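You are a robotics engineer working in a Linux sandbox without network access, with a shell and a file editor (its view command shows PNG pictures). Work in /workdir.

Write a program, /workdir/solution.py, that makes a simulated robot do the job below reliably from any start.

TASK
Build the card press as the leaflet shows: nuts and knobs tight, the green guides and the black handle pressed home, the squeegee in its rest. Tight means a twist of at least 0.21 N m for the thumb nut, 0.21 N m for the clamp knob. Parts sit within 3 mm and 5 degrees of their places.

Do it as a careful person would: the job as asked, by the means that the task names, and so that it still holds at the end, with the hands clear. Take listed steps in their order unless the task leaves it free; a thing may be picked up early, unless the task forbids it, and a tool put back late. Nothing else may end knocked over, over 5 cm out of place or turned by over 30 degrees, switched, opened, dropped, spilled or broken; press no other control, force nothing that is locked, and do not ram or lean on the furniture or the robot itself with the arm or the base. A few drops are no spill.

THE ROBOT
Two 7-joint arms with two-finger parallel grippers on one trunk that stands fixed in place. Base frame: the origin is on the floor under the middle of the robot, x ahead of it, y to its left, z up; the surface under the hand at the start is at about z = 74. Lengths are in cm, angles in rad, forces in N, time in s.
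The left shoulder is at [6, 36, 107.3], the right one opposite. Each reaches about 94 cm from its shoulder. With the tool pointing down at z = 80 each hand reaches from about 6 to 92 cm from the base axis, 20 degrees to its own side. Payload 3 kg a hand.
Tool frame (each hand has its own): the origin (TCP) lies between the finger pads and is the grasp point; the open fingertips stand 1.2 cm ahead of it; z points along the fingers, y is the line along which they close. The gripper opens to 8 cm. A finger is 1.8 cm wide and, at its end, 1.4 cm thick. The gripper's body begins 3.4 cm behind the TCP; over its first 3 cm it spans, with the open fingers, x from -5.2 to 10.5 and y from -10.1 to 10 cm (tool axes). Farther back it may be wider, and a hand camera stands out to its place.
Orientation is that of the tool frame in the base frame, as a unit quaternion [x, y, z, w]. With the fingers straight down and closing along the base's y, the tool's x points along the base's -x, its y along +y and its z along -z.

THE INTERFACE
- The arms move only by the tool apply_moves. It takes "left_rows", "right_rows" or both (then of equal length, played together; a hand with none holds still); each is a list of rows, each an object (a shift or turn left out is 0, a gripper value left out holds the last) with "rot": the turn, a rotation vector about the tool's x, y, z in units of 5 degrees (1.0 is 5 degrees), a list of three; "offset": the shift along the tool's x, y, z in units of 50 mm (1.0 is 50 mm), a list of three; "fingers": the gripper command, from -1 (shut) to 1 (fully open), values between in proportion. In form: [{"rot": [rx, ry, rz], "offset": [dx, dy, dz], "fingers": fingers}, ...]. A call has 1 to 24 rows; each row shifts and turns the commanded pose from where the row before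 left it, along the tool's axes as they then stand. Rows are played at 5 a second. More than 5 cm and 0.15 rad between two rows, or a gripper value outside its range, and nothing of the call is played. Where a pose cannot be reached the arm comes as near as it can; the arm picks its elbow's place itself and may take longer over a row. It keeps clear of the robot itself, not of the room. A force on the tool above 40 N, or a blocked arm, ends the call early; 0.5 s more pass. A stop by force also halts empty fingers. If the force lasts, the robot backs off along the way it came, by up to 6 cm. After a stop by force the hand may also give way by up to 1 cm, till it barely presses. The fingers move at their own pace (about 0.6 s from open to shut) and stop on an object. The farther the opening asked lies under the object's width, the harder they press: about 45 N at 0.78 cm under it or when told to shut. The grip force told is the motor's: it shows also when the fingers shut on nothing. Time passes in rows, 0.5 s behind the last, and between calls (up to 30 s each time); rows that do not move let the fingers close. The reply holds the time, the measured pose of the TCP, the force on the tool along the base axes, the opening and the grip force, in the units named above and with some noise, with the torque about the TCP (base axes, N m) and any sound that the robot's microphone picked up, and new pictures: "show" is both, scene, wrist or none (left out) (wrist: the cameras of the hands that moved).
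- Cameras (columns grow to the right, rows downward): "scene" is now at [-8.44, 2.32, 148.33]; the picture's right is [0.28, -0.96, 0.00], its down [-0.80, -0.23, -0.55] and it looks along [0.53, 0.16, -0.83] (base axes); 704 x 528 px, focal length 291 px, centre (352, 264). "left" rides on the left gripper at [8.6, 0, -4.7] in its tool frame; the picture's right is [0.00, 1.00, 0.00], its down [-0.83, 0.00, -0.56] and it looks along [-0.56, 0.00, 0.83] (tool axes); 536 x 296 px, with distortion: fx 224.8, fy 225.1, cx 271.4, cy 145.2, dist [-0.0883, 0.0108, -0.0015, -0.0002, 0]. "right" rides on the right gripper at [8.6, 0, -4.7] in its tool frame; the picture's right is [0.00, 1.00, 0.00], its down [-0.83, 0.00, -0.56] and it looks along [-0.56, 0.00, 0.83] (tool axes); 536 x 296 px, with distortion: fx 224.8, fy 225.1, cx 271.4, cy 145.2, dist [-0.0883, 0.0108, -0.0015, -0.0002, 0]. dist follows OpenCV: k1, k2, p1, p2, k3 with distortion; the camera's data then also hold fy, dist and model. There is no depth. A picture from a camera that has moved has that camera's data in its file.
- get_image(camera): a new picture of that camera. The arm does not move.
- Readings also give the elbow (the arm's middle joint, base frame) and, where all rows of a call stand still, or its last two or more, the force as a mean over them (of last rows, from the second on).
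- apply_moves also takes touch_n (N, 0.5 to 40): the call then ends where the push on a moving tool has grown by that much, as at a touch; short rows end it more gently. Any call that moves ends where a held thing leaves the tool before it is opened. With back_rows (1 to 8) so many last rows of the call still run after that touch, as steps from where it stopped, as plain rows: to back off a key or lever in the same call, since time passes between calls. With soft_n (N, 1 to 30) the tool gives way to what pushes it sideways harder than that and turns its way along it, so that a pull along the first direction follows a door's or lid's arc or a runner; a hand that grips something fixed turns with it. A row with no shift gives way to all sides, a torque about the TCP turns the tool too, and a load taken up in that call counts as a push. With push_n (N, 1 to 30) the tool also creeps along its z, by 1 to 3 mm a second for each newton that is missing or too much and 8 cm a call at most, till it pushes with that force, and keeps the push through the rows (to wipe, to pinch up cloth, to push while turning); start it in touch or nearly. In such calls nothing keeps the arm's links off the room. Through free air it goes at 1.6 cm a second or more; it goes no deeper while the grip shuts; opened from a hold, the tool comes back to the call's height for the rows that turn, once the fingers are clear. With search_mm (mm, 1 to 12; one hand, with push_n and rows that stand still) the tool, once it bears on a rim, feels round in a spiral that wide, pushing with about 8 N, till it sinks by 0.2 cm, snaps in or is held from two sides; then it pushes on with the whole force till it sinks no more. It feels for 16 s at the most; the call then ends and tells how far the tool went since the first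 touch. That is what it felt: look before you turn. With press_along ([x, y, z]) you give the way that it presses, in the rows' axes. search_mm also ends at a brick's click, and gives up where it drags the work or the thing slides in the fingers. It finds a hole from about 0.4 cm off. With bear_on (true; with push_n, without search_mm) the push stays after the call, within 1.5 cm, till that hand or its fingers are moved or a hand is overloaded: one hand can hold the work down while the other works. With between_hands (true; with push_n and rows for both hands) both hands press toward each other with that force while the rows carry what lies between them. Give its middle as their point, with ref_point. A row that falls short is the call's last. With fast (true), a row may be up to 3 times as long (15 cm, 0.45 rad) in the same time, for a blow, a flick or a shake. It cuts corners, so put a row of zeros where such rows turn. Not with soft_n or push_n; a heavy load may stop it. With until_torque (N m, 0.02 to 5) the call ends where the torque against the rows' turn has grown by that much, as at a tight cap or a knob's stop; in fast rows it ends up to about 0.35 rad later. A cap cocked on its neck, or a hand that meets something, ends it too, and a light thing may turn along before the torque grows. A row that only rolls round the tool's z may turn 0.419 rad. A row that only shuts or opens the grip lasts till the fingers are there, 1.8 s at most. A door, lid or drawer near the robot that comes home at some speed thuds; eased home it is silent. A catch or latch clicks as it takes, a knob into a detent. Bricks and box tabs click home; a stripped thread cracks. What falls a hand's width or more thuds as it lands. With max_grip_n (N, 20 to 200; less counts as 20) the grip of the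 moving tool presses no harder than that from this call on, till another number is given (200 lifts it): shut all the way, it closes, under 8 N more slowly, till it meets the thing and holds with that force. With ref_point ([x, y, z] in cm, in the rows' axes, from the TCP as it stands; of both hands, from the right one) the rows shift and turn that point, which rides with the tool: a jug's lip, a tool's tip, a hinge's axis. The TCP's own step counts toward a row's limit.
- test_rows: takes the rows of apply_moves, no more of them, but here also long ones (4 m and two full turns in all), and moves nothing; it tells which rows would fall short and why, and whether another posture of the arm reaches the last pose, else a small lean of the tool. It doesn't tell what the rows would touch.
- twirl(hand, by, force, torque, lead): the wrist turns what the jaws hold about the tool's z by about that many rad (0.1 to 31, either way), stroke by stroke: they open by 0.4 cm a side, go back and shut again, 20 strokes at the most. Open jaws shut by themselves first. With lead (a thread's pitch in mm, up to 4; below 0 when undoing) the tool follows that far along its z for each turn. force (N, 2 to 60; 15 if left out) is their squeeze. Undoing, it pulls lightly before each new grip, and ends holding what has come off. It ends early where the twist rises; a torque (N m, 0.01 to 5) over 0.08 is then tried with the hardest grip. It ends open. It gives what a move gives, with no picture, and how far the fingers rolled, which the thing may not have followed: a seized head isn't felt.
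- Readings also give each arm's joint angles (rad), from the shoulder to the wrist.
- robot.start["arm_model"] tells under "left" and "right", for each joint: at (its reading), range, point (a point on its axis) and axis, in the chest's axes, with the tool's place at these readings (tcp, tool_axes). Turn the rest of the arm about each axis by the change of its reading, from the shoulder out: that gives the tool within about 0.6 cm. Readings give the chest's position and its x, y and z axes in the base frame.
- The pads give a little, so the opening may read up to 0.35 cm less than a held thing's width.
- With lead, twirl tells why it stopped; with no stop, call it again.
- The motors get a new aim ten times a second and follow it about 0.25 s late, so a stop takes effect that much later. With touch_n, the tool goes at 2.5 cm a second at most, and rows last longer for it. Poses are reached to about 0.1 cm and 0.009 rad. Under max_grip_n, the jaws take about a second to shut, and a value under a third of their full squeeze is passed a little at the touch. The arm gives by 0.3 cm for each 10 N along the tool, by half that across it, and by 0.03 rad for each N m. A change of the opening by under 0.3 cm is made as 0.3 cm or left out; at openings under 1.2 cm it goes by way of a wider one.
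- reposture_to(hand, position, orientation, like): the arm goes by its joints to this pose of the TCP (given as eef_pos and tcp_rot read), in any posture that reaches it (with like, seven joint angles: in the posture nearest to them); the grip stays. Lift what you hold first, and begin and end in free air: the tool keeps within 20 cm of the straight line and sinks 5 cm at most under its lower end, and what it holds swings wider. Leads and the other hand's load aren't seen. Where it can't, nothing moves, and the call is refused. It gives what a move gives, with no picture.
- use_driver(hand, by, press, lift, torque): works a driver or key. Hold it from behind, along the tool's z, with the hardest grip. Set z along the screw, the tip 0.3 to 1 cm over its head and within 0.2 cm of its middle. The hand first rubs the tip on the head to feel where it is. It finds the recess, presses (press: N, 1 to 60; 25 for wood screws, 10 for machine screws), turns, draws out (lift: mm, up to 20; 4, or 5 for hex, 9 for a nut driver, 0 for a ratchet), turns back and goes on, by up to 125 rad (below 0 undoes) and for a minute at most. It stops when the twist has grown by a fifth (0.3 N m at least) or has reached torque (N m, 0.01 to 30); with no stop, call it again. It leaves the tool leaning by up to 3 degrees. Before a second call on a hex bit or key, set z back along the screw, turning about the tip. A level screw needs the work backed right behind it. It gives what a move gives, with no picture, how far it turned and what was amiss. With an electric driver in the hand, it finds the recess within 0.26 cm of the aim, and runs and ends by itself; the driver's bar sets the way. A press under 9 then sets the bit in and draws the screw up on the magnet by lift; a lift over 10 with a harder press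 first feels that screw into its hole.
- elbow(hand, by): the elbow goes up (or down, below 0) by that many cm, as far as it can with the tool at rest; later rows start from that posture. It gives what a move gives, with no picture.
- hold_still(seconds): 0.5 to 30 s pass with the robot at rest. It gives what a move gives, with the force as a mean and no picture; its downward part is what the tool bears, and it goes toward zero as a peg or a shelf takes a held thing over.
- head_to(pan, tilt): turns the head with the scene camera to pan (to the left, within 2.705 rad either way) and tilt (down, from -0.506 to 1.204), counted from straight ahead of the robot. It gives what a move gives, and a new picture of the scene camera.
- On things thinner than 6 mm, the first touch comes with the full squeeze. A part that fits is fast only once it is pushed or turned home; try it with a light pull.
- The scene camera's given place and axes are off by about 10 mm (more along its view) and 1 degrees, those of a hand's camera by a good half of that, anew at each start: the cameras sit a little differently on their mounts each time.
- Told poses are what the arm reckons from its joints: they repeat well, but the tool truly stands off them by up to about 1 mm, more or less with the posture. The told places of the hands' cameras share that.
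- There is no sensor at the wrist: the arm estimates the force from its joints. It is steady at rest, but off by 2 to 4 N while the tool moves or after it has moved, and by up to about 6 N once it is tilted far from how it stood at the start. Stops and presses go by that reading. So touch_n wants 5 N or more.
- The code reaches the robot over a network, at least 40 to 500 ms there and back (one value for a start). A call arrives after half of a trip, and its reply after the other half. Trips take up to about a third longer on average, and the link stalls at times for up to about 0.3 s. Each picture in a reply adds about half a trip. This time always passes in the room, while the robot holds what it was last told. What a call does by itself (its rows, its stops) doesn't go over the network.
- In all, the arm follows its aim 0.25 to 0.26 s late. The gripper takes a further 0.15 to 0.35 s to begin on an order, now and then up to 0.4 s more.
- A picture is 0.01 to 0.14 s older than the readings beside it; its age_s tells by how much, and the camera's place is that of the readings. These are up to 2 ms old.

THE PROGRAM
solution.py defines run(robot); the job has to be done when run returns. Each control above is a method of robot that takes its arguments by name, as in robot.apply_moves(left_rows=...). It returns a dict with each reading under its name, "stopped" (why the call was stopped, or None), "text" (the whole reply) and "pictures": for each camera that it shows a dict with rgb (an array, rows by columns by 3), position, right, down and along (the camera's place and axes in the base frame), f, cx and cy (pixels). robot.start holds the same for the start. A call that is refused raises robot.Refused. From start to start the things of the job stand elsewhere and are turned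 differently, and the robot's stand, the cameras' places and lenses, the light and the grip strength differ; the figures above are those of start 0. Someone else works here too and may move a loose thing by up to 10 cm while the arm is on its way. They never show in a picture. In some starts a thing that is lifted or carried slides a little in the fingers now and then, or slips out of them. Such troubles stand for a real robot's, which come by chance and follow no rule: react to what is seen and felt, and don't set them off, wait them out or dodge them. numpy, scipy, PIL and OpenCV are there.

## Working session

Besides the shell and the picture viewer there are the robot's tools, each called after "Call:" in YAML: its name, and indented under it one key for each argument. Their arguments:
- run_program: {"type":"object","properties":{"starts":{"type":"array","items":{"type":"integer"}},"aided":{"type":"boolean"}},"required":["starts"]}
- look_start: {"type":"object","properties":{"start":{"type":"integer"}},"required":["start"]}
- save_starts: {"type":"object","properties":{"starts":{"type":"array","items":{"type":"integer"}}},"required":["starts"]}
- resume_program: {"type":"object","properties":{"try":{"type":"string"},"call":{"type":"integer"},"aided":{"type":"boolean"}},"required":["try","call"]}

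Start 0 reads:
clock: 0.0
left_eef_pos: [54.05, 21.55, 99.83]
left_tcp_rot: [0.0, 1.0, 0.0, 0.0]
left_ft_force: [0.0, 0.0, 0.0]
left_ft_torque: [0.0, 0.0, 0.0]
left_grip_width: 8.01
left_gripper_force: 0.1
left_joint angles: [0.206, -0.044, 0.086, 2.323, 0.005, 0.864, 0.29]
left_elbow: [12.49, 33.91, 139.19]
right_eef_pos: [60.32, -20.58, 102.25]
right_tcp_rot: [0.0, 1.0, 0.0, 0.0]
right_ft_force: [0.0, 0.0, 0.0]
right_ft_torque: [0.0, 0.0, 0.0]
right_grip_width: 8.01
right_gripper_force: 0.0
right_joint angles: [0.178, 0.099, 0.101, 2.073, -0.012, 0.969, 0.284]
right_elbow: [17.0, -33.2, 137.9]
chest position: [-0.02, 0.01, 107.28]
chest axes: [[1.0, 0.0004, 0.0], [-0.0004, 1.0, 0.0], [0.0, 0.0, 1.0]]
head pan, tilt: [0.284, 0.984]
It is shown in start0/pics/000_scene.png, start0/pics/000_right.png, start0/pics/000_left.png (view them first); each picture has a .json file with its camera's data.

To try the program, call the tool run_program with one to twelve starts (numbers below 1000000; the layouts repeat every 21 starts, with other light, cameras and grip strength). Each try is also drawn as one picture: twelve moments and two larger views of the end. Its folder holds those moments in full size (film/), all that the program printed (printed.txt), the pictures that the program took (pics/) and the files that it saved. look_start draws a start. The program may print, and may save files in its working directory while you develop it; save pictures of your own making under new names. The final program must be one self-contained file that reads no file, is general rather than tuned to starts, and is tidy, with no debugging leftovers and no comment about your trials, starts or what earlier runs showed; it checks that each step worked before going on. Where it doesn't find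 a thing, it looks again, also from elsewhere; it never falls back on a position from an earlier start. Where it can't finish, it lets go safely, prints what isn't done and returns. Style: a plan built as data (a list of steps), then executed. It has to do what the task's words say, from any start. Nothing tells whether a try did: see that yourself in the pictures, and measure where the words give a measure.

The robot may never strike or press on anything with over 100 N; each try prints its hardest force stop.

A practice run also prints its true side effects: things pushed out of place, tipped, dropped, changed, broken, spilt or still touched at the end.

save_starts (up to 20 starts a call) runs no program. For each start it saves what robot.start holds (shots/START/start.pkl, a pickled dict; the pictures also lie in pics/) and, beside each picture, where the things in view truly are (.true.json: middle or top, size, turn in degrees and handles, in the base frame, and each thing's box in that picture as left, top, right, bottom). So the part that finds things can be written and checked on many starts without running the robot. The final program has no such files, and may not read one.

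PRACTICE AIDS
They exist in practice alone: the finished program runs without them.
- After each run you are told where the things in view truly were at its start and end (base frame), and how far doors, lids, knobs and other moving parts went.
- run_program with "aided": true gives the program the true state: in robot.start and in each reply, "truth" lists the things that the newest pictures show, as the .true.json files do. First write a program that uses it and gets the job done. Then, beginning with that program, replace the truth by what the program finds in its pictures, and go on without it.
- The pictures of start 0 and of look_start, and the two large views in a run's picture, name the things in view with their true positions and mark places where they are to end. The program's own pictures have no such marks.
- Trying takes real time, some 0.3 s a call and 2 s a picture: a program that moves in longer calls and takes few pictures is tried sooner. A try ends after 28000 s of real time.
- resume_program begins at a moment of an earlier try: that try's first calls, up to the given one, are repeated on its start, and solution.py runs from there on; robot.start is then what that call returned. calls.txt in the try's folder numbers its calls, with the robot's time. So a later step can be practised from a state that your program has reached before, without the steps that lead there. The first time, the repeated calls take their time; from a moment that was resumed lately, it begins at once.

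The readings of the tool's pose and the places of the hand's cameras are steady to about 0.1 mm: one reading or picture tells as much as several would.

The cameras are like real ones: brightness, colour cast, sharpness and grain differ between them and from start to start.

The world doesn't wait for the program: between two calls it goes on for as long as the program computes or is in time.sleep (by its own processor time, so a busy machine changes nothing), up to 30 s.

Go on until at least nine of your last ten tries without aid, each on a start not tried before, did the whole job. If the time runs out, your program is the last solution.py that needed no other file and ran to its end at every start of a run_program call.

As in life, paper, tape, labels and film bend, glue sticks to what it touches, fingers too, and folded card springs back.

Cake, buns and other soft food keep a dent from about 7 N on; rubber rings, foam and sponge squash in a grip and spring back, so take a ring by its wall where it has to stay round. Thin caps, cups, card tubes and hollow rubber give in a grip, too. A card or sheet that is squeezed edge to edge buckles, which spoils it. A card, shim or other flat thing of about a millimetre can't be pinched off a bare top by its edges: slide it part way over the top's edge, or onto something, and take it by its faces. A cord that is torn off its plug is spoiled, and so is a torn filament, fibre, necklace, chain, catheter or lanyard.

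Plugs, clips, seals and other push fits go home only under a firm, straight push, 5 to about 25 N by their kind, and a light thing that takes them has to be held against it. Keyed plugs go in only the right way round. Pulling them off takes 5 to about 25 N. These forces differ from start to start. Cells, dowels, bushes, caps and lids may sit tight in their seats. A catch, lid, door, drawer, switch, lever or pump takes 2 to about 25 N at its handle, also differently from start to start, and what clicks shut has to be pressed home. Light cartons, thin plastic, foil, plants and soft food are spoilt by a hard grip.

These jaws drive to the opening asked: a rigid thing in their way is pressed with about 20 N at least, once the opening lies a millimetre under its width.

```bash
cd /workdir; ls -laR . | head -50; cat start0/pics/*.json; nproc; python3 -c "import numpy,scipy,cv2,PIL;print(numpy.__version__,scipy.__version__,cv2.__version__,PIL.__version__)"; python3 --version; pip list 2>/dev/null
```

```text
.:
total 16
drwxr-xr-x  4 agent agent 4096 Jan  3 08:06 .
drwxr-xr-x 22 root  root  4096 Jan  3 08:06 ..
drwxr-xr-x  2 agent agent 4096 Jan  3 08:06 pics
drwxr-xr-x  3 agent agent 4096 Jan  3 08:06 start0

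./pics:
total 8
drwxr-xr-x 2 agent agent 4096 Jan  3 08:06 .
drwxr-xr-x 4 agent agent 4096 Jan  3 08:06 ..

./start0:
total 12
drwxr-xr-x 3 agent agent 4096 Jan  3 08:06 .
drwxr-xr-x 4 agent agent 4096 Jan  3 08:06 ..
drwxr-xr-x 2 agent agent 4096 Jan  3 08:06 pics

./start0/pics:
total 892
drwxr-xr-x 2 agent agent   4096 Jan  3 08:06 .
drwxr-xr-x 3 agent agent   4096 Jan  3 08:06 ..
-rw-r--r-- 1 agent agent    272 Jan  1  1970 000_left.json
-rw-r--r-- 1 agent agent 210683 Jan  1  1970 000_left.png
-rw-r--r-- 1 agent agent    274 Jan  1  1970 000_right.json
-rw-r--r-- 1 agent agent 217336 Jan  1  1970 000_right.png
-rw-r--r-- 1 agent agent    194 Jan  1  1970 000_scene.json
-rw-r--r-- 1 agent agent 457111 Jan  1  1970 000_scene.png
{"position": [45.41, 21.65, 104.6], "right": [-0.0008, 1.0, 0.0007], "down": [0.8268, 0.0003, 0.5624], "along": [0.5624, 0.0011, -0.8268], "f": 224.8, "cx": 271.4, "cy": 145.2, "fy": 225.1, "dist": [-0.0883, 0.0108, -0.0015, -0.0002, 0], "model": "radial", "age_s": 0.053}{"position": [51.87, -20.61, 107.03], "right": [-0.0007, 1.0, 0.0003], "down": [0.8268, 0.0004, 0.5626], "along": [0.5626, 0.0007, -0.8268], "f": 224.8, "cx": 271.4, "cy": 145.2, "fy": 225.1, "dist": [-0.0883, 0.0108, -0.0015, -0.0002, 0], "model": "radial", "age_s": 0.048}{"position": [-8.44, 2.32, 148.33], "right": [0.2809, -0.9598, 0.0], "down": [-0.7994, -0.2339, -0.5533], "along": [0.5311, 0.1554, -0.833], "f": 291.1, "cx": 352.0, "cy": 264.0, "age_s": 0.048}2
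2.3.5 1.16.1 4.12.0 12.3.0
Python 3.13.15
```

View /workdir/start0/pics/000_scene.png

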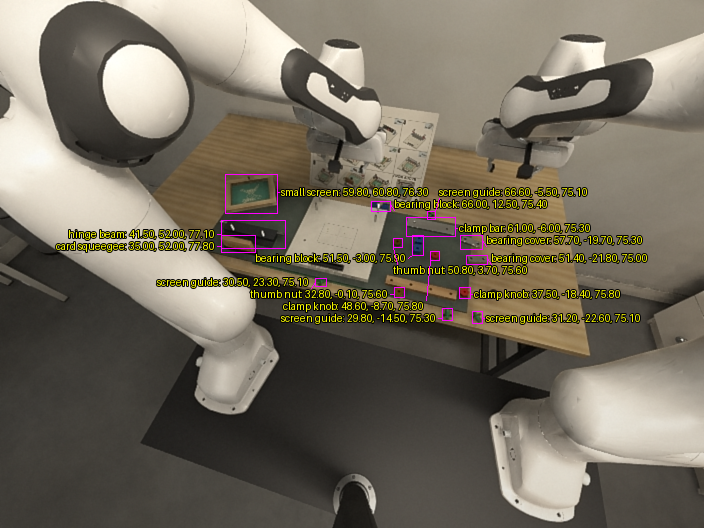

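View /workdir/start0/pics/000_right.png

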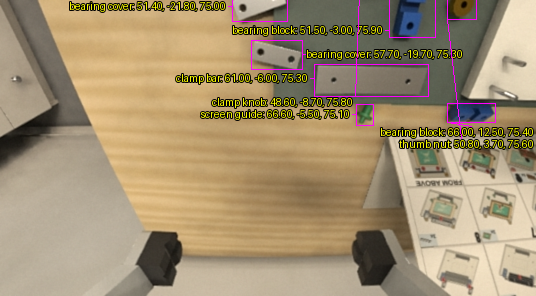

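View /workdir/start0/pics/000_left.png

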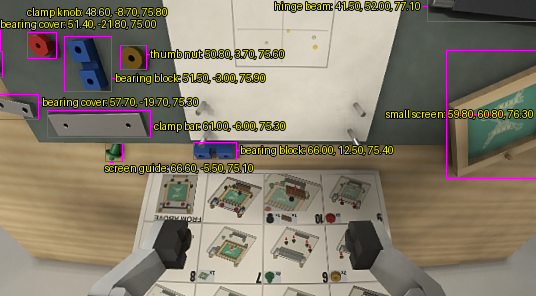

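Call:
save_starts:
  starts: [0,1,2,3,4,5,6,7,8,9,10,11,12,13,14,15,16,17,18,19]

```text
shots/0: start.pkl, pics/000_scene.true.json, pics/000_right.true.json, pics/000_left.true.json
shots/1: start.pkl, pics/000_scene.true.json, pics/000_right.true.json, pics/000_left.true.json
shots/2: start.pkl, pics/000_scene.true.json, pics/000_right.true.json, pics/000_left.true.json
shots/3: start.pkl, pics/000_scene.true.json, pics/000_right.true.json, pics/000_left.true.json
shots/4: start.pkl, pics/000_scene.true.json, pics/000_right.true.json, pics/000_left.true.json
shots/5: start.pkl, pics/000_scene.true.json, pics/000_right.true.json, pics/000_left.true.json
shots/6: start.pkl, pics/000_scene.true.json, pics/000_right.true.json, pics/000_left.true.json
shots/7: start.pkl, pics/000_scene.true.json, pics/000_right.true.json, pics/000_left.true.json
shots/8: start.pkl, pics/000_scene.true.json, pics/000_right.true.json, pics/000_left.true.json
shots/9: start.pkl, pics/000_scene.true.json, pics/000_right.true.json, pics/000_left.true.json
shots/10: start.pkl, pics/000_scene.true.json, pics/000_right.true.json, pics/000_left.true.json
shots/11: start.pkl, pics/000_scene.true.json, pics/000_right.true.json, pics/000_left.true.json
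shots/12: start.pkl, pics/000_scene.true.json, pics/000_right.true.json, pics/000_left.true.json
shots/13: start.pkl, pics/000_scene.true.json, pics/000_right.true.json, pics/000_left.true.json
shots/14: start.pkl, pics/000_scene.true.json, pics/000_right.true.json, pics/000_left.true.json
shots/15: start.pkl, pics/000_scene.true.json, pics/000_right.true.json, pics/000_left.true.json
shots/16: start.pkl, pics/000_scene.true.json, pics/000_right.true.json, pics/000_left.true.json
shots/17: start.pkl, pics/000_scene.true.json, pics/000_right.true.json, pics/000_left.true.json
shots/18: start.pkl, pics/000_scene.true.json, pics/000_right.true.json, pics/000_left.true.json
shots/19: start.pkl, pics/000_scene.true.json, pics/000_right.true.json, pics/000_left.true.json
```

Call:
look_start:
  start: 1

```text
clock: 0.0
left_eef_pos: [40.63, 5.98, 110.05]
left_tcp_rot: [-0.001, 1.0, 0.0, 0.0]
left_ft_force: [0.0, 0.0, 0.0]
left_ft_torque: [0.0, 0.0, 0.0]
left_grip_width: 8.0
left_gripper_force: 0.1
left_joint angles: [0.562, -0.293, 0.141, 2.309, 0.045, 1.124, 0.679]
left_elbow: [4.18, 35.71, 139.9]
right_eef_pos: [40.29, -32.5, 107.71]
right_tcp_rot: [-0.001, 1.0, 0.0, -0.001]
right_ft_force: [0.0, 0.0, 0.0]
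right_ft_torque: [0.0, 0.0, 0.0]
right_grip_width: 8.0
right_gripper_force: 0.0
right_joint angles: [0.014, -0.653, 0.079, 2.663, 0.052, 1.131, 0.054]
right_elbow: [-6.6, -35.49, 137.4]
chest position: [-0.02, -0.0, 107.29]
chest axes: [[1.0, 0.0004, 0.0], [-0.0004, 1.0, 0.0], [0.0, 0.0, 1.0]]
head pan, tilt: [0.079, 0.935]
pictures: runs/002_start1/pics/000_scene.png, runs/002_start1/pics/000_right.png, runs/002_start1/pics/000_left.png
```

```bash
cd /workdir; ls shots/0/pics; cat shots/0/pics/000_scene.true.json; python3 -c "
import pickle
s=pickle.load(open('shots/0/start.pkl','rb'))
for k,v in s.items():
    if k=='pictures':
        for c,p in v.items(): print(c,{a:(b if a!='rgb' else b.shape) for a,b in p.items()})
    else: print(k,v)
"
```

```text
000_left.json
000_left.png
000_left.true.json
000_right.json
000_right.png
000_right.true.json
000_scene.json
000_scene.png
000_scene.true.json
{"time_s": 0.0, "things": [{"name": "bearing block", "centre": [66.0, 12.5, 75.4], "size": [2.4, 6.4, 2.0], "yaw": 0.0, "tilt": 29, "foot_top_z": [74.0, 76.9], "box": [371, 201, 390, 211]}, {"name": "bearing cover", "centre": [51.4, -21.8, 75.0], "size": [2.4, 6.4, 0.9], "yaw": 18.0, "tilt": 10, "foot_top_z": [74.0, 76.1], "box": [466, 255, 487, 264]}, {"name": "bearing block", "centre": [51.5, -3.0, 75.9], "size": [2.4, 6.4, 2.0], "yaw": -90.0, "tilt": 0, "foot_top_z": [74.9, 76.8], "box": [412, 235, 423, 255]}, {"name": "bearing cover", "centre": [57.7, -19.7, 75.3], "size": [2.4, 6.4, 0.9], "yaw": -13.0, "tilt": 0, "foot_top_z": [74.9, 75.8], "box": [460, 235, 482, 249]}, {"name": "hinge beam", "centre": [41.5, 52.0, 77.1], "size": [23.4, 6.2, 4.4], "yaw": -90.0, "tilt": 0, "foot_top_z": [74.9, 79.3], "box": [221, 220, 285, 248]}, {"name": "small screen", "centre": [59.8,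 60.8, 76.3], "size": [18.0, 16.0, 2.8], "yaw": 119.0, "tilt": 0, "foot_top_z": [74.9, 77.7], "box": [225, 174, 277, 213]}, {"name": "clamp bar", "centre": [61.0, -6.0, 75.3], "size": [16.0, 4.0, 0.9], "yaw": -90.0, "tilt": 0, "foot_top_z": [74.9, 75.8], "box": [406, 217, 455, 236]}, {"name": "card squeegee", "centre": [35.0, 52.0, 77.8], "size": [10.0, 1.6, 5.5], "yaw": -90.0, "tilt": 0, "foot_top_z": [75.1, 80.6], "box": [221, 235, 255, 252]}, {"name": "thumb nut", "centre": [50.8, 3.7, 75.6], "size": [2.8, 2.8, 1.5], "yaw": 5.0, "tilt": 0, "foot_top_z": [74.9, 76.4], "box": [393, 238, 402, 247]}, {"name": "thumb nut", "centre": [32.8, -0.1, 75.6], "size": [2.8, 2.8, 1.5], "yaw": -38.0, "tilt": 0, "foot_top_z": [74.9, 76.4], "box": [394, 287, 404, 297]}, {"name": "clamp knob", "centre": [37.5, -18.4, 75.8], "size": [2.8, 2.8, 1.8], "yaw": 109.0, "tilt": 0, "foot_top_z": [74.9, 76.7], "box": [459, 287, 470, 298]}, {"name": "clamp knob", "centre": [48.6, -8.7, 75.8], "size": [2.8, 2.8, 1.8], "yaw": -62.0, "tilt": 0, "foot_top_z": [74.9, 76.7], "box": [430, 251, 439, 260]}, {"name": "screen guide", "centre": [30.5, 23.3, 75.1], "size": [2.6, 2.6, 3.3], "yaw": -154.0, "tilt": 114, "foot_top_z": [72.8, 77.5], "box": [315, 278, 326, 286]}, {"name": "screen guide", "centre": [31.2, -22.6, 75.1], "size": [2.6, 2.6, 3.3], "yaw": -159.0, "tilt": 114, "foot_top_z": [73.1, 77.1], "box": [472, 311, 482, 323]}, {"name": "screen guide", "centre": [66.6, -5.5, 75.1], "size": [2.6, 2.6, 3.3], "yaw": 129.0, "tilt": 114, "foot_top_z": [73.1, 77.1], "box": [427, 211, 435, 219]}, {"name": "screen guide", "centre": [29.8, -14.5, 75.3], "size": [2.6, 2.6, 3.3], "yaw": -176.0, "tilt": 48, "foot_top_z": [73.1, 77.5], "box": [442, 308, 452, 320]}]}stopped None
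text clock: 0.0
left_eef_pos: [54.05, 21.55, 99.83]
left_tcp_rot: [0.0, 1.0, 0.0, 0.0]
left_ft_force: [0.0, 0.0, 0.0]
left_ft_torque: [0.0, 0.0, 0.0]
left_grip_width: 8.01
left_gripper_force: 0.1
left_joint angles: [0.206, -0.044, 0.086, 2.323, 0.005, 0.864, 0.29]
left_elbow: [12.49, 33.91, 139.19]
right_eef_pos: [60.32, -20.58, 102.25]
right_tcp_rot: [0.0, 1.0, 0.0, 0.0]
right_ft_force: [0.0, 0.0, 0.0]
right_ft_torque: [0.0, 0.0, 0.0]
right_grip_width: 8.01
right_gripper_force: 0.0
right_joint angles: [0.178, 0.099, 0.101, 2.073, -0.012, 0.969, 0.284]
right_elbow: [17.0, -33.2, 137.9]
chest position: [-0.02, 0.01, 107.28]
chest axes: [[1.0, 0.0004, 0.0], [-0.0004, 1.0, 0.0], [0.0, 0.0, 1.0]]
head pan, tilt: [0.284, 0.984]
clock 0.0
left_eef_pos [54.05, 21.55, 99.83]
left_tcp_rot [0.0, 1.0, 0.0, 0.0]
left_ft_force [0.0, 0.0, 0.0]
left_ft_torque [0.0, 0.0, 0.0]
left_grip_width 8.01
left_gripper_force 0.1
left_joint angles [0.206, -0.044, 0.086, 2.323, 0.005, 0.864, 0.29]
left_elbow [12.49, 33.91, 139.19]
right_eef_pos [60.32, -20.58, 102.25]
right_tcp_rot [0.0, 1.0, 0.0, 0.0]
right_ft_force [0.0, 0.0, 0.0]
right_ft_torque [0.0, 0.0, 0.0]
right_grip_width 8.01
right_gripper_force 0.0
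right_joint angles [0.178, 0.099, 0.101, 2.073, -0.012, 0.969, 0.284]
right_elbow [17.0, -33.2, 137.9]
chest position [-0.02, 0.01, 107.28]
chest axes [[1.0, 0.0004, 0.0], [-0.0004, 1.0, 0.0], [0.0, 0.0, 1.0]]
head pan, tilt [0.284, 0.984]
scene {'position': array([ -8.44,   2.32, 148.33]), 'right': array([ 0.2809, -0.9598,  0.    ]), 'down': array([-0.7994, -0.2339, -0.5533]), 'along': array([ 0.5311,  0.1554, -0.833 ]), 'f': 291.1, 'cx': 352.0, 'cy': 264.0, 'age_s': 0.048, 'rgb': (528, 704, 3)}
right {'position': array([ 51.87, -20.61, 107.03]), 'right': array([-7.e-04,  1.e+00,  3.e-04]), 'down': array([8.268e-01, 4.000e-04, 5.626e-01]), 'along': array([ 5.626e-01,  7.000e-04, -8.268e-01]), 'f': 224.8, 'cx': 271.4, 'cy': 145.2, 'fy': 225.1, 'dist': array([-0.0883,  0.0108, -0.0015, -0.0002,  0.    ]), 'model': 'radial', 'age_s': 0.048, 'rgb': (296, 536, 3)}
left {'position': array([ 45.41,  21.65, 104.6 ]), 'right': array([-8.e-04,  1.e+00,  7.e-04]), 'down': array([8.268e-01, 3.000e-04, 5.624e-01]), 'along': array([ 0.5624,  0.0011, -0.8268]), 'f': 224.8, 'cx': 271.4, 'cy': 145.2, 'fy': 225.1, 'dist': array([-0.0883,  0.0108, -0.0015, -0.0002,  0.    ]), 'model': 'radial', 'age_s': 0.053, 'rgb': (296, 536, 3)}
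arm_model {'left': {'at': [0.2063, -0.04398, 0.08604, 2.32234, 0.00471, 0.86341, 0.28955], 'range': [[-2.86234, 2.86234], [-1.72788, 1.72788], [-2.86234, 2.86234], [0.10472, 3.03687], [-2.86234, 2.86234], [-0.57596, 3.12414], [-3.64774, 2.07694]], 'point': [[6.0, 36.0, 0.0], [6.0, 36.0, 0.0], [4.64, 36.28, 31.57], [12.53, 33.91, 31.93], [45.63, 24.02, 13.24], [45.63, 24.02, 13.24], [54.06, 21.52, 2.53]], 'axis': [[0.0, 0.0, -1.0], [0.2048, 0.9788, 0.0], [0.0431, -0.009, -0.999], [0.2882, 0.9576, 0.0038], [-0.7283, 0.2166, 0.6501], [0.2852, 0.9585, 0.0001], [0.0002, -0.0002, 1.0]], 'slides': [False, False, False, False, False, False, False], 'tcp': [54.06, 21.52, -7.47], 'tool_axes': [[-1.0, -0.0004, 0.0002], [-0.0004, 1.0, 0.0002], [-0.0002, 0.0002, -1.0]]}, 'right': {'at': [0.1775, 0.09983, 0.10088, 2.07432, -0.01222, 0.96796, 0.28449], 'range': [[-2.86234, 2.86234], [-1.72788, 1.72788], [-2.86234, 2.86234], [0.10472, 3.03687], [-2.86234, 2.86234], [-0.57596, 3.12414], [-3.64774, 2.07694]], 'point': [[6.0, -36.0, 0.0], [6.0, -36.0, 0.0], [9.1, -35.44, 31.44], [16.99, -33.18, 30.62], [51.87, -23.08, 15.65], [51.87, -23.08, 15.65], [60.32, -20.61, 4.95]], 'axis': [[0.0, 0.0, 1.0], [-0.1765, 0.9843, 0.0], [0.0981, 0.0176, 0.995], [-0.2742, 0.9616, 0.01], [0.7906, 0.2313, -0.5669], [-0.2808, 0.9598, 0.0], [0.0001, 0.0, -1.0]], 'slides': [False, False, False, False, False, False, False], 'tcp': [60.32, -20.61, -5.05], 'tool_axes': [[-1.0, -0.0002, -0.0001], [-0.0002, 1.0, 0.0], [0.0001, 0.0, -1.0]]}}
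```

View /workdir/runs/002_start1/pics/000_scene.png

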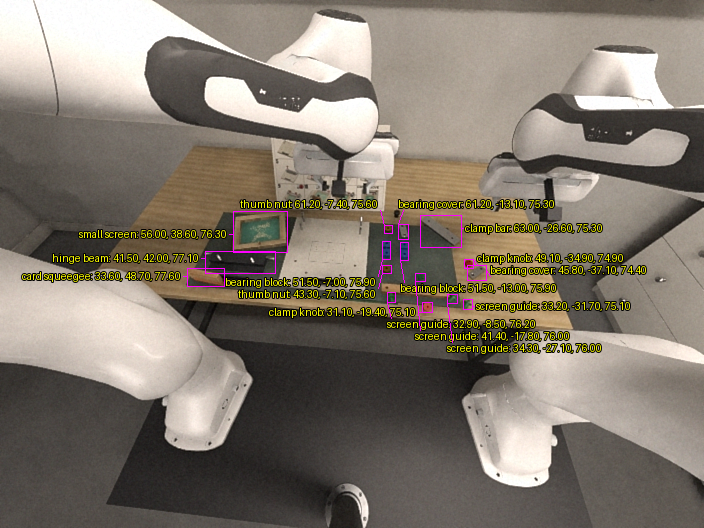

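Call:
save_starts:
  starts: [20]

```text
shots/20: start.pkl, pics/000_scene.true.json, pics/000_right.true.json, pics/000_left.true.json
```

```bash
cd /workdir; python3 -c "
import json,glob
for s in range(21):
    print('START',s)
    seen={}
    for c in ['scene','left','right']:
        d=json.load(open(f'shots/{s}/pics/000_{c}.true.json'))
        for t in d['things']:
            seen[(t['name'],tuple(t['centre']))]=t
    for k,t in sorted(seen.items()):
        print('  ',t['name'],t['centre'],t['size'] if s<2 or t['name'] not in ('bearing block','bearing cover','thumb nut','clamp knob','screen guide','clamp bar','hinge beam') else '',t['yaw'],t['tilt'],{a:b for a,b in t.items() if a not in ('name','centre','size','yaw','tilt','foot_top_z','box')} or '')
"
```

```text
START 0
   bearing block [51.5, -3.0, 75.9] [2.4, 6.4, 2.0] -90.0 0 
   bearing block [66.0, 12.5, 75.4] [2.4, 6.4, 2.0] 0.0 29 
   bearing cover [51.4, -21.8, 75.0] [2.4, 6.4, 0.9] 18.0 10 
   bearing cover [57.7, -19.7, 75.3] [2.4, 6.4, 0.9] -13.0 0 
   card squeegee [35.0, 52.0, 77.8] [10.0, 1.6, 5.5] -90.0 0 
   clamp bar [61.0, -6.0, 75.3] [16.0, 4.0, 0.9] -90.0 0 
   clamp knob [37.5, -18.4, 75.8] [2.8, 2.8, 1.8] 109.0 0 
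   clamp knob [48.6, -8.7, 75.8] [2.8, 2.8, 1.8] -62.0 0 
   hinge beam [41.5, 52.0, 77.1] [23.4, 6.2, 4.4] -90.0 0 
   screen guide [29.8, -14.5, 75.3] [2.6, 2.6, 3.3] -176.0 48 
   screen guide [30.5, 23.3, 75.1] [2.6, 2.6, 3.3] -154.0 114 
   screen guide [31.2, -22.6, 75.1] [2.6, 2.6, 3.3] -159.0 114 
   screen guide [66.6, -5.5, 75.1] [2.6, 2.6, 3.3] 129.0 114 
   small screen [59.8, 60.8, 76.3] [18.0, 16.0, 2.8] 119.0 0 
   thumb nut [32.8, -0.1, 75.6] [2.8, 2.8, 1.5] -38.0 0 
   thumb nut [50.8, 3.7, 75.6] [2.8, 2.8, 1.5] 5.0 0 
START 1
   bearing block [51.5, -13.0, 75.9] [2.4, 6.4, 2.0] -90.0 0 
   bearing block [51.5, -7.0, 75.9] [2.4, 6.4, 2.0] -90.0 0 
   bearing cover [45.8, -37.1, 74.4] [2.4, 6.4, 0.9] 41.0 0 
   bearing cover [61.2, -13.1, 75.3] [2.4, 6.4, 0.9] 100.0 0 
   card squeegee [33.6, 48.7, 77.6] [10.0, 1.6, 5.5] 83.0 0 
   clamp bar [63.0, -26.6, 75.3] [16.0, 4.0, 0.9] 44.0 0 
   clamp knob [31.1, -19.4, 75.1] [2.8, 2.8, 1.8] -127.0 21 
   clamp knob [49.1, -34.9, 74.9] [2.8, 2.8, 1.8] -159.0 180 
   hinge beam [41.5, 42.0, 77.1] [23.4, 6.2, 4.4] -90.0 0 
   screen guide [32.9, -8.5, 76.2] [2.6, 2.6, 3.3] 16.0 96 
   screen guide [33.2, -31.7, 75.1] [2.6, 2.6, 3.3] 172.0 114 
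   screen guide [34.3, -27.1, 76.0] [2.6, 2.6, 3.3] 154.0 114 
   screen guide [41.4, -17.8, 76.0] [2.6, 2.6, 3.3] 73.0 114 
   small screen [56.0, 38.6, 76.3] [18.0, 16.0, 2.8] -74.0 0 
   thumb nut [43.3, -7.1, 75.6] [2.8, 2.8, 1.5] -93.0 0 
   thumb nut [61.2, -7.4, 75.6] [2.8, 2.8, 1.5] 76.0 0 
START 2
   bearing block [39.9, -16.9, 75.9]  171.0 0 
   bearing block [43.7, -6.8, 75.9]  -168.0 0 
   bearing cover [46.5, -25.0, 75.3]  -90.0 0 
   bearing cover [56.0, -35.8, 74.4]  -84.0 0 
   card squeegee [30.0, 42.0, 77.8] [10.0, 1.6, 5.5] -90.0 0 
   clamp bar [56.0, -16.0, 75.3]  -90.0 0 
   clamp knob [61.6, -11.8, 74.9]  126.0 0 
   clamp knob [65.2, -19.3, 74.9]  -114.0 0 
   hinge beam [36.5, 42.0, 77.1]  -90.0 0 
   screen guide [32.1, -36.5, 75.1]  -63.0 114 
   screen guide [33.2, -31.2, 75.1]  -120.0 114 
   screen guide [35.2, -11.4, 76.0]  -2.0 114 
   screen guide [38.5, -31.7, 75.1]  152.0 114 
   small screen [57.8, 48.6, 76.3] [18.0, 16.0, 2.8] -176.0 0 
   thumb nut [34.8, -5.7, 75.6]  46.0 0 
   thumb nut [49.1, -7.5, 75.6]  178.0 0 
START 3
   bearing block [48.6, -7.2, 75.9]  168.0 0 
   bearing block [55.2, -13.3, 75.9]  111.0 0 
   bearing cover [46.4, -36.6, 74.4]  178.0 0 
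   bearing cover [51.5, -19.0, 75.3]  -90.0 0 
   card squeegee [35.0, 42.0, 77.8] [10.0, 1.6, 5.5] -90.0 0 
   clamp bar [65.1, -36.3, 74.4]  159.0 0 
   clamp knob [59.9, -23.5, 75.8]  -177.0 0 
   clamp knob [69.7, -17.7, 74.9]  -15.0 0 
   hinge beam [41.5, 42.0, 77.1]  -90.0 0 
   screen guide [37.1, -29.0, 76.0]  127.0 114 
   screen guide [55.8, -4.7, 76.0]  -115.0 114 
   screen guide [67.6, -12.5, 75.1]  29.0 114 
   screen guide [71.9, -31.2, 75.1]  27.0 114 
   small screen [57.8, 46.2, 76.3] [18.0, 16.0, 2.8] -97.0 0 
   thumb nut [31.0, -5.7, 75.1]  -15.0 44 
   thumb nut [42.9, -5.4, 75.6]  -17.0 0 
START 4
   bearing block [61.5, 3.0, 75.9]  -90.0 0 
   bearing block [63.5, -3.4, 75.9]  164.0 0 
   bearing cover [55.2, -25.5, 74.4]  -72.0 0 
   bearing cover [70.9, -18.7, 75.3]  176.0 0 
   card squeegee [45.0, 52.0, 77.8] [10.0, 1.6, 5.5] -90.0 0 
   clamp bar [76.8, -4.2, 75.2]  170.0 5 
   clamp knob [54.6, -10.4, 75.8]  49.0 0 
   clamp knob [65.4, -19.2, 75.8]  158.0 0 
   hinge beam [52.1, 57.2, 77.1]  93.0 0 
   screen guide [39.8, 24.7, 75.1]  -138.0 114 
   screen guide [42.9, -2.2, 76.2]  1.0 100 
   screen guide [61.8, -10.9, 76.0]  115.0 114 
   screen guide [77.9, -18.5, 75.1]  10.0 114 
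   small screen [71.2, 56.7, 76.3] [18.0, 16.0, 2.8] -171.0 0 
   thumb nut [53.0, 5.0, 75.6]  -90.0 0 
   thumb nut [56.9, -1.0, 75.6]  -92.0 0 
START 5
   bearing block [53.0, 4.1, 75.9]  -4.0 0 
   bearing block [55.0, -21.6, 75.6]  15.0 11 
   bearing cover [39.8, -12.2, 75.3]  -179.0 0 
   bearing cover [51.0, -4.2, 75.3]  143.0 0 
   card squeegee [33.0, 51.5, 77.6] [10.0, 1.6, 5.5] 95.0 0 
   clamp bar [71.7, -6.6, 74.9]  -143.0 4 
   clamp knob [36.9, -21.0, 75.3]  -120.0 50 
   clamp knob [48.0, -18.1, 75.8]  3.0 0 
   hinge beam [41.5, 52.0, 77.1]  -90.0 0 
   screen guide [29.9, 13.2, 75.1]  -123.0 114 
   screen guide [30.3, -16.3, 75.1]  138.0 114 
   screen guide [33.3, -14.4, 76.0]  -169.0 115 
   screen guide [42.8, -23.0, 75.1]  134.0 114 
   small screen [58.9, 61.0, 76.3] [18.0, 16.0, 2.8] 56.0 0 
   thumb nut [30.5, 1.0, 75.3]  -97.0 90 
   thumb nut [43.0, -0.5, 75.6]  -90.0 0 
START 6
   bearing block [41.1, -27.3, 75.0]  -80.0 0 
   bearing block [53.3, 1.7, 75.9]  87.0 0 
   bearing cover [28.5, -26.1, 75.1]  -28.0 12 
   bearing cover [47.7, -16.6, 75.3]  -16.0 0 
   card squeegee [30.0, 47.0, 77.8] [10.0, 1.6, 5.5] -90.0 0 
   clamp bar [60.5, -11.9, 75.3]  -143.0 6 
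   clamp knob [37.0, -14.5, 75.8]  53.0 0 
   clamp knob [47.6, -26.8, 75.3]  -5.0 90 
   hinge beam [36.5, 47.0, 77.1]  -90.0 0 
   screen guide [25.1, 2.6, 75.3]  130.0 48 
   screen guide [28.1, -14.9, 76.0]  167.0 114 
   screen guide [31.0, -19.7, 76.8]  -90.0 0 
   screen guide [48.6, -9.8, 76.0]  16.0 114 
   small screen [51.0, 47.0, 76.3] [18.0, 16.0, 2.8] -90.0 0 
   thumb nut [26.1, -5.0, 74.9]  111.0 15 
   thumb nut [42.6, -6.1, 75.6]  -101.0 0 
START 7
   bearing block [49.8, 6.1, 75.9]  80.0 0 
   bearing block [69.1, -3.5, 75.0]  60.0 0 
   bearing cover [41.9, -27.9, 74.4]  14.0 0 
   bearing cover [60.4, -20.4, 75.2]  -53.0 17 
   card squeegee [35.0, 52.0, 77.8] [10.0, 1.6, 5.5] -90.0 0 
   clamp bar [61.0, -6.0, 75.3]  -90.0 0 
   clamp knob [51.6, -4.4, 75.8]  -45.0 0 
   clamp knob [67.8, -17.3, 74.9]  -139.0 0 
   hinge beam [41.5, 52.0, 77.1]  -90.0 0 
   screen guide [29.9, -5.2, 75.1]  -93.0 114 
   screen guide [32.8, 3.3, 76.0]  -79.0 114 
   screen guide [39.1, -4.7, 76.2]  -54.0 85 
   screen guide [51.5, -23.7, 75.1]  155.0 114 
   small screen [58.4, 56.4, 76.3] [18.0, 16.0, 2.8] 163.0 0 
   thumb nut [43.0, -0.5, 75.6]  -90.0 0 
   thumb nut [60.7, 5.8, 75.6]  -110.0 0 
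START 8
   bearing block [71.5, 3.0, 75.9]  -90.0 0 
   bearing block [90.8, -10.0, 75.0]  71.0 0 
   bearing cover [51.9, -14.9, 75.3]  -143.0 18 
   bearing cover [64.2, -18.0, 75.3]  109.0 0 
   card squeegee [52.1, 49.5, 77.6] [10.0, 1.6, 5.5] 84.0 0 
   clamp bar [81.0, -6.0, 75.3]  -90.0 0 
   clamp knob [68.9, -24.9, 74.9]  -147.0 0 
   clamp knob [74.6, -26.5, 74.9]  -56.0 0 
   hinge beam [64.5, 52.8, 77.1]  81.0 0 
   screen guide [55.3, -24.7, 75.1]  -138.0 114 
   screen guide [60.7, -11.8, 76.0]  -155.0 114 
   screen guide [62.5, 4.7, 76.0]  -84.0 114 
   screen guide [69.5, -4.2, 76.0]  120.0 114 
   small screen [82.6, 58.1, 76.3] [18.0, 16.0, 2.8] -38.0 0 
   thumb nut [63.0, -0.5, 75.6]  -90.0 0 
   thumb nut [76.0, -1.8, 75.6]  178.0 0 
START 9
   bearing block [46.8, 5.6, 75.9]  -60.0 0 
   bearing block [52.3, -26.0, 75.0]  -21.0 0 
   bearing cover [63.5, -15.5, 74.4]  142.0 0 
   bearing cover [65.6, -4.9, 74.4]  164.0 0 
   card squeegee [30.0, 52.0, 77.8] [10.0, 1.6, 5.5] -90.0 0 
   clamp bar [56.0, -6.0, 75.3]  -90.0 0 
   clamp knob [39.0, -11.8, 75.8]  -61.0 0 
   clamp knob [47.9, -16.5, 75.8]  -30.0 0 
   hinge beam [36.5, 52.0, 77.1]  -90.0 0 
   screen guide [25.3, -0.6, 75.1]  92.0 114 
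   screen guide [25.5, -14.6, 75.3]  -124.0 87 
   screen guide [31.7, -25.3, 75.1]  -109.0 114 
   screen guide [62.1, 5.1, 75.3]  4.0 48 
   small screen [56.1, 58.0, 76.3] [18.0, 16.0, 2.8] -21.0 0 
   thumb nut [36.3, -0.2, 75.6]  -53.0 0 
   thumb nut [38.0, 5.0, 75.6]  -90.0 0 
START 10
   bearing block [45.3, 3.9, 75.9]  -6.0 0 
   bearing block [69.8, -8.7, 75.0]  139.0 0 
   bearing cover [50.0, -18.5, 75.3]  -146.0 0 
   bearing cover [51.0, -10.3, 75.3]  176.0 0 
   card squeegee [30.0, 52.0, 77.8] [10.0, 1.6, 5.5] -90.0 0 
   clamp bar [56.0, -6.0, 75.3]  -90.0 0 
   clamp knob [27.6, -3.0, 75.8]  -89.0 0 
   clamp knob [39.0, -27.5, 74.9]  -83.0 0 
   hinge beam [36.5, 52.0, 77.1]  -90.0 0 
   screen guide [24.7, -8.8, 75.1]  142.0 114 
   screen guide [48.4, -4.6, 76.0]  -94.0 114 
   screen guide [50.8, 2.3, 76.0]  -78.0 114 
   screen guide [62.6, -14.1, 75.3]  2.0 48 
   small screen [53.5, 55.9, 76.3] [18.0, 16.0, 2.8] -162.0 0 
   thumb nut [26.2, 2.2, 75.2]  157.0 49 
   thumb nut [38.0, -0.5, 75.6]  -90.0 0 
START 11
   bearing block [42.5, -8.0, 75.9]  -115.0 0 
   bearing block [54.2, 6.4, 75.9]  87.0 0 
   bearing cover [53.9, -7.5, 75.3]  -176.0 0 
   bearing cover [78.5, -4.9, 74.4]  -19.0 0 
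   card squeegee [35.0, 52.0, 77.8] [10.0, 1.6, 5.5] -90.0 0 
   clamp bar [61.0, -6.0, 75.3]  -90.0 0 
   clamp knob [30.0, -18.2, 74.9]  -102.0 0 
   clamp knob [61.2, -24.0, 74.9]  -4.0 180 
   hinge beam [41.5, 52.0, 77.1]  -90.0 0 
   screen guide [33.2, 3.4, 76.0]  -56.0 114 
   screen guide [37.7, -21.7, 75.1]  -19.0 114 
   screen guide [43.9, -14.7, 76.0]  -22.0 114 
   screen guide [52.0, -23.1, 75.1]  143.0 114 
   small screen [63.4, 57.6, 76.3] [18.0, 16.0, 2.8] -87.0 0 
   thumb nut [53.7, 1.5, 75.6]  93.0 0 
   thumb nut [66.0, -1.4, 74.9]  86.0 14 
START 12
   bearing block [46.5, -7.0, 75.9]  -90.0 0 
   bearing block [74.5, -13.0, 75.0]  35.0 0 
   bearing cover [45.9, -13.1, 75.3]  -1.0 0 
   bearing cover [47.9, -22.0, 75.3]  95.0 0 
   card squeegee [25.5, 45.5, 76.8] [10.0, 1.6, 5.5] 103.0 0 
   clamp bar [56.0, -16.0, 75.3]  -90.0 0 
   clamp knob [28.1, -12.2, 75.8]  121.0 0 
   clamp knob [29.7, -35.0, 74.9]  -128.0 0 
   hinge beam [36.5, 42.0, 77.1]  -90.0 0 
   screen guide [28.7, -3.7, 76.0]  157.0 114 
   screen guide [39.8, -31.4, 75.4]  -66.0 83 
   screen guide [40.1, -38.0, 75.1]  -117.0 114 
   screen guide [52.1, -32.7, 75.1]  -131.0 114 
   small screen [53.0, 48.4, 76.3] [18.0, 16.0, 2.8] 24.0 0 
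   thumb nut [39.7, -3.6, 75.6]  75.0 0 
   thumb nut [54.2, -3.7, 75.6]  176.0 0 
START 13
   bearing block [52.0, 5.6, 75.9]  -64.0 0 
   bearing block [67.1, -1.0, 75.4]  -14.0 23 
   bearing cover [44.8, -21.2, 74.4]  3.0 0 
   bearing cover [55.8, -12.8, 75.3]  13.0 0 
   card squeegee [30.1, 48.6, 76.7] [10.0, 1.6, 5.5] 95.0 0 
   clamp bar [61.0, -1.0, 75.3]  -90.0 0 
   clamp knob [29.9, -4.8, 74.9]  -66.0 0 
   clamp knob [32.5, -19.9, 74.9]  -101.0 0 
   hinge beam [41.5, 57.0, 77.1]  -90.0 0 
   screen guide [30.8, -11.8, 75.1]  -80.0 114 
   screen guide [42.7, 5.1, 76.0]  -34.0 114 
   screen guide [50.6, -9.8, 76.0]  -167.0 114 
   screen guide [51.1, -5.3, 76.0]  -102.0 114 
   small screen [59.5, 60.9, 76.3] [18.0, 16.0, 2.8] 160.0 0 
   thumb nut [30.5, 11.0, 74.7]  -46.0 0 
   thumb nut [43.0, 10.0, 75.6]  -90.0 0 
START 14
   bearing block [46.5, 8.0, 75.9]  -90.0 0 
   bearing block [46.9, -2.9, 75.9]  92.0 0 
   bearing cover [45.6, -7.3, 75.3]  -103.0 0 
   bearing cover [63.6, -6.9, 74.4]  -151.0 0 
   card squeegee [30.0, 57.0, 77.8] [10.0, 1.6, 5.5] -90.0 0 
   clamp bar [56.0, -1.0, 75.3]  -90.0 0 
   clamp knob [26.0, -14.1, 75.0]  98.0 11 
   clamp knob [37.2, -2.9, 75.8]  -95.0 0 
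   hinge beam [36.5, 57.0, 77.1]  -90.0 0 
   screen guide [25.1, 1.7, 75.1]  -175.0 114 
   screen guide [25.4, 6.0, 75.3]  -110.0 87 
   screen guide [35.4, -17.7, 75.1]  78.0 114 
   screen guide [48.8, -16.8, 75.1]  64.0 114 
   small screen [55.0, 65.7, 76.3] [18.0, 16.0, 2.8] -106.0 0 
   thumb nut [54.5, 10.4, 75.6]  -141.0 0 
   thumb nut [61.0, 5.4, 74.9]  82.0 14 
START 15
   bearing block [47.6, -12.0, 75.9]  123.0 0 
   bearing block [53.8, 4.7, 75.9]  -67.0 0 
   bearing cover [56.9, -20.1, 75.3]  139.0 16 
   bearing cover [65.4, -19.8, 75.3]  -45.0 0 
   card squeegee [34.6, 46.0, 76.7] [10.0, 1.6, 5.5] -87.0 0 
   clamp bar [66.0, -6.0, 75.3]  -90.0 0 
   clamp knob [37.2, -13.7, 75.8]  -78.0 0 
   clamp knob [57.2, -7.5, 75.8]  25.0 0 
   hinge beam [48.5, 53.7, 77.1]  121.0 0 
   screen guide [34.6, -24.6, 75.1]  122.0 114 
   screen guide [35.6, 5.4, 75.1]  158.0 114 
   screen guide [48.1, -5.7, 76.0]  147.0 114 
   screen guide [50.9, -26.1, 75.1]  -39.0 114 
   small screen [68.3, 55.8, 76.3] [18.0, 16.0, 2.8] -6.0 0 
   thumb nut [38.3, -1.9, 75.6]  160.0 0 
   thumb nut [65.0, 6.0, 75.6]  -172.0 0 
START 16
   bearing block [61.5, -7.0, 75.9]  -90.0 0 
   bearing block [74.7, -13.6, 75.9]  -98.0 0 
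   bearing cover [54.0, -38.9, 74.4]  -90.0 0 
   bearing cover [61.5, -25.0, 75.3]  -90.0 0 
   card squeegee [45.0, 42.0, 77.8] [10.0, 1.6, 5.5] -90.0 0 
   clamp bar [74.4, -20.5, 75.3]  170.0 0 
   clamp knob [57.1, -18.2, 75.8]  148.0 0 
   clamp knob [81.7, -30.4, 74.9]  -152.0 0 
   hinge beam [51.5, 42.0, 77.1]  -90.0 0 
   screen guide [40.4, -21.7, 75.3]  -162.0 48 
   screen guide [40.4, 22.8, 75.1]  -161.0 114 
   screen guide [54.6, -35.3, 75.1]  -124.0 114 
   screen guide [61.9, -33.0, 75.1]  -177.0 114 
   small screen [66.0, 42.0, 76.3] [18.0, 16.0, 2.8] -90.0 0 
   thumb nut [54.6, -9.9, 75.6]  -6.0 0 
   thumb nut [74.6, -8.1, 75.6]  123.0 0 
START 17
   bearing block [56.5, -8.0, 75.9]  -90.0 0 
   bearing block [71.8, 10.3, 75.4]  -8.0 23 
   bearing cover [50.6, -26.9, 74.9]  -107.0 17 
   bearing cover [56.6, -16.2, 75.3]  -19.0 0 
   card squeegee [40.0, 47.0, 77.8] [10.0, 1.6, 5.5] -90.0 0 
   clamp bar [69.3, -20.4, 75.3]  -72.0 0 
   clamp knob [34.9, -10.7, 74.9]  152.0 0 
   clamp knob [39.2, -25.9, 75.2]  120.0 57 
   hinge beam [46.1, 48.7, 77.1]  -92.0 0 
   screen guide [37.6, -21.2, 76.0]  -87.0 114 
   screen guide [49.5, -12.0, 76.0]  -76.0 114 
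   screen guide [59.5, -26.7, 75.1]  -12.0 114 
   screen guide [68.1, -4.1, 76.0]  -5.0 114 
   small screen [62.0, 50.4, 76.3] [18.0, 16.0, 2.8] -170.0 0 
   thumb nut [37.9, -3.8, 75.6]  -76.0 0 
   thumb nut [45.5, -5.1, 75.6]  -99.0 0 
START 18
   bearing block [44.1, -1.4, 75.2]  67.0 90 
   bearing block [63.2, -8.9, 75.9]  3.0 0 
   bearing cover [54.2, -22.5, 75.3]  -172.0 0 
   bearing cover [73.7, -25.4, 75.2]  119.0 19 
   card squeegee [50.0, 47.0, 77.8] [10.0, 1.6, 5.5] -90.0 0 
   clamp bar [76.0, -11.0, 75.3]  -90.0 0 
   clamp knob [63.7, -24.8, 75.8]  -96.0 0 
   clamp knob [85.5, -18.3, 74.9]  86.0 0 
   hinge beam [56.5, 47.0, 77.1]  -90.0 0 
   screen guide [44.6, 5.9, 75.1]  155.0 114 
   screen guide [50.7, -28.1, 75.1]  -29.0 114 
   screen guide [57.8, -10.7, 76.0]  144.0 114 
   screen guide [68.5, -16.1, 76.0]  -168.0 114 
   small screen [71.0, 47.0, 76.3] [18.0, 16.0, 2.8] -90.0 0 
   thumb nut [53.9, -4.7, 75.6]  67.0 0 
   thumb nut [58.0, 0.0, 75.6]  -90.0 0 
START 19
   bearing block [45.1, 6.2, 75.9]  -158.0 0 
   bearing block [50.4, -0.7, 75.9]  -172.0 0 
   bearing cover [38.6, -22.4, 74.4]  -158.0 0 
   bearing cover [54.0, -17.4, 75.0]  169.0 9 
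   card squeegee [40.0, 57.0, 77.8] [10.0, 1.6, 5.5] -90.0 0 
   clamp bar [71.0, -3.4, 75.2]  -5.0 6 
   clamp knob [35.8, -5.8, 75.0]  166.0 11 
   clamp knob [36.1, 1.8, 75.0]  -168.0 12 
   hinge beam [46.5, 57.0, 77.1]  -90.0 0 
   screen guide [34.9, -12.4, 75.1]  -126.0 114 
   screen guide [38.0, 9.7, 76.0]  25.0 114 
   screen guide [45.2, -6.7, 76.0]  82.0 114 
   screen guide [58.4, -10.3, 76.0]  -178.0 114 
   small screen [66.1, 61.9, 76.3] [18.0, 16.0, 2.8] 154.0 0 
   thumb nut [35.7, 19.3, 74.9]  149.0 12 
   thumb nut [68.5, 6.9, 75.6]  -69.0 0 
START 20
   bearing block [59.0, -5.2, 75.9]  177.0 0 
   bearing block [61.5, 3.0, 75.9]  -90.0 0 
   bearing cover [52.8, -18.9, 75.3]  -90.0 0 
   bearing cover [60.7, -21.0, 75.1]  12.0 12 
   card squeegee [45.0, 52.0, 77.8] [10.0, 1.6, 5.5] -90.0 0 
   clamp bar [74.1, -10.7, 75.3]  12.0 0 
   clamp knob [50.4, -9.1, 75.8]  -59.0 0 
   clamp knob [68.5, -21.1, 75.1]  -77.0 45 
   hinge beam [54.6, 52.0, 77.1]  -109.0 0 
   screen guide [39.9, -4.9, 75.1]  -123.0 114 
   screen guide [43.2, -13.7, 76.0]  92.0 114 
   screen guide [45.5, 5.7, 76.1]  96.0 116 
   screen guide [50.7, -27.8, 75.1]  -125.0 114 
   small screen [73.6, 57.0, 76.3] [18.0, 16.0, 2.8] -84.0 0 
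   thumb nut [53.0, -0.5, 75.6]  -90.0 0 
   thumb nut [67.0, -1.9, 75.6]  -60.0 0 
```

```bash
cd /workdir; mkdir -p v; python3 -c "
import pickle,cv2,numpy as np
ims=[]
for s in range(21):
    d=pickle.load(open(f'shots/{s}/start.pkl','rb'))
    p=d['pictures']['scene']
    # ortho
    xs=np.arange(90,20,-0.15); ys=np.arange(75,-75,-0.15)
    X,Y=np.meshgrid(xs,ys,indexing='ij')
    P=np.stack([X,Y,np.full_like(X,75.5)],-1)-p['position']
    u=P@p['right']/(P@p['along'])*p['f']+p['cx']; v=P@p['down']/(P@p['along'])*p['f']+p['cy']
    im=cv2.remap(p['rgb'],u.astype('f4'),v.astype('f4'),cv2.INTER_CUBIC)[...,::-1].copy()
    cv2.putText(im,str(s),(10,30),0,1,(0,0,255),2)
    ims.append(im)
    print(s,d['left_eef_pos'],d['right_eef_pos'],d['head pan, tilt'],d['chest position'])
ims+= [np.zeros_like(ims[0])]*3
for k in range(4):
    cv2.imwrite(f'v/all{k}.png',np.vstack([np.hstack(ims[k*6+2*i:k*6+2*i+2]) for i in range(3)]))
"
```

```text
0 [54.05, 21.55, 99.83] [60.32, -20.58, 102.25] [0.284, 0.984] [-0.02, 0.01, 107.28]
1 [40.63, 5.98, 110.05] [40.29, -32.5, 107.71] [0.079, 0.935] [-0.02, -0.0, 107.29]
2 [64.89, 13.11, 102.84] [38.01, -36.67, 108.25] [0.075, 0.951] [-0.0, 0.0, 107.31]
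3 [57.4, 10.49, 102.79] [39.81, -33.64, 99.19] [0.096, 0.937] [-0.0, 0.0, 107.32]
4 [53.43, 29.26, 109.2] [59.81, -26.29, 107.44] [0.133, 0.817] [-0.0, 0.01, 107.3]
5 [53.68, 17.51, 103.92] [60.23, -21.85, 99.45] [0.293, 0.953] [-0.02, -0.0, 107.32]
6 [55.15, 15.3, 103.94] [47.57, -25.02, 105.97] [0.143, 0.972] [0.0, 0.01, 107.3]
7 [55.37, 18.33, 106.43] [59.37, -18.59, 103.52] [0.23, 0.934] [0.01, -0.01, 107.28]
8 [61.84, 30.36, 99.45] [61.99, -25.73, 108.77] [0.164, 0.817] [0.01, -0.0, 107.31]
9 [51.55, 32.05, 108.1] [54.83, -14.99, 109.32] [0.255, 0.963] [0.01, -0.01, 107.28]
10 [47.31, 21.24, 109.72] [50.63, -22.56, 107.82] [0.284, 0.967] [0.0, -0.01, 107.3]
11 [66.03, 20.38, 104.05] [51.78, -21.29, 107.88] [0.295, 0.967] [0.01, 0.01, 107.3]
12 [58.78, 15.79, 103.34] [49.81, -36.15, 110.15] [0.185, 0.963] [-0.02, -0.0, 107.29]
13 [57.86, 29.88, 103.83] [53.94, -17.03, 99.9] [0.468, 1.07] [0.01, -0.02, 107.3]
14 [46.19, 26.86, 108.02] [51.07, -17.67, 109.63] [0.353, 1.019] [0.01, 0.0, 107.31]
15 [58.01, 22.79, 108.59] [65.07, -23.47, 104.39] [0.22, 0.929] [0.02, 0.01, 107.28]
16 [56.17, 16.88, 101.91] [44.56, -26.67, 102.0] [0.099, 0.878] [-0.01, -0.01, 107.29]
17 [59.78, 22.61, 102.1] [53.67, -27.66, 110.06] [0.278, 0.908] [0.0, 0.0, 107.3]
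18 [62.94, 18.15, 100.69] [48.64, -23.95, 103.06] [0.152, 0.853] [0.01, -0.0, 107.29]
19 [47.81, 20.58, 101.31] [55.64, -12.67, 100.82] [0.278, 0.922] [0.01, -0.02, 107.29]
20 [59.86, 26.18, 109.93] [49.07, -19.84, 108.27] [0.227, 0.885] [0.01, 0.01, 107.29]
```

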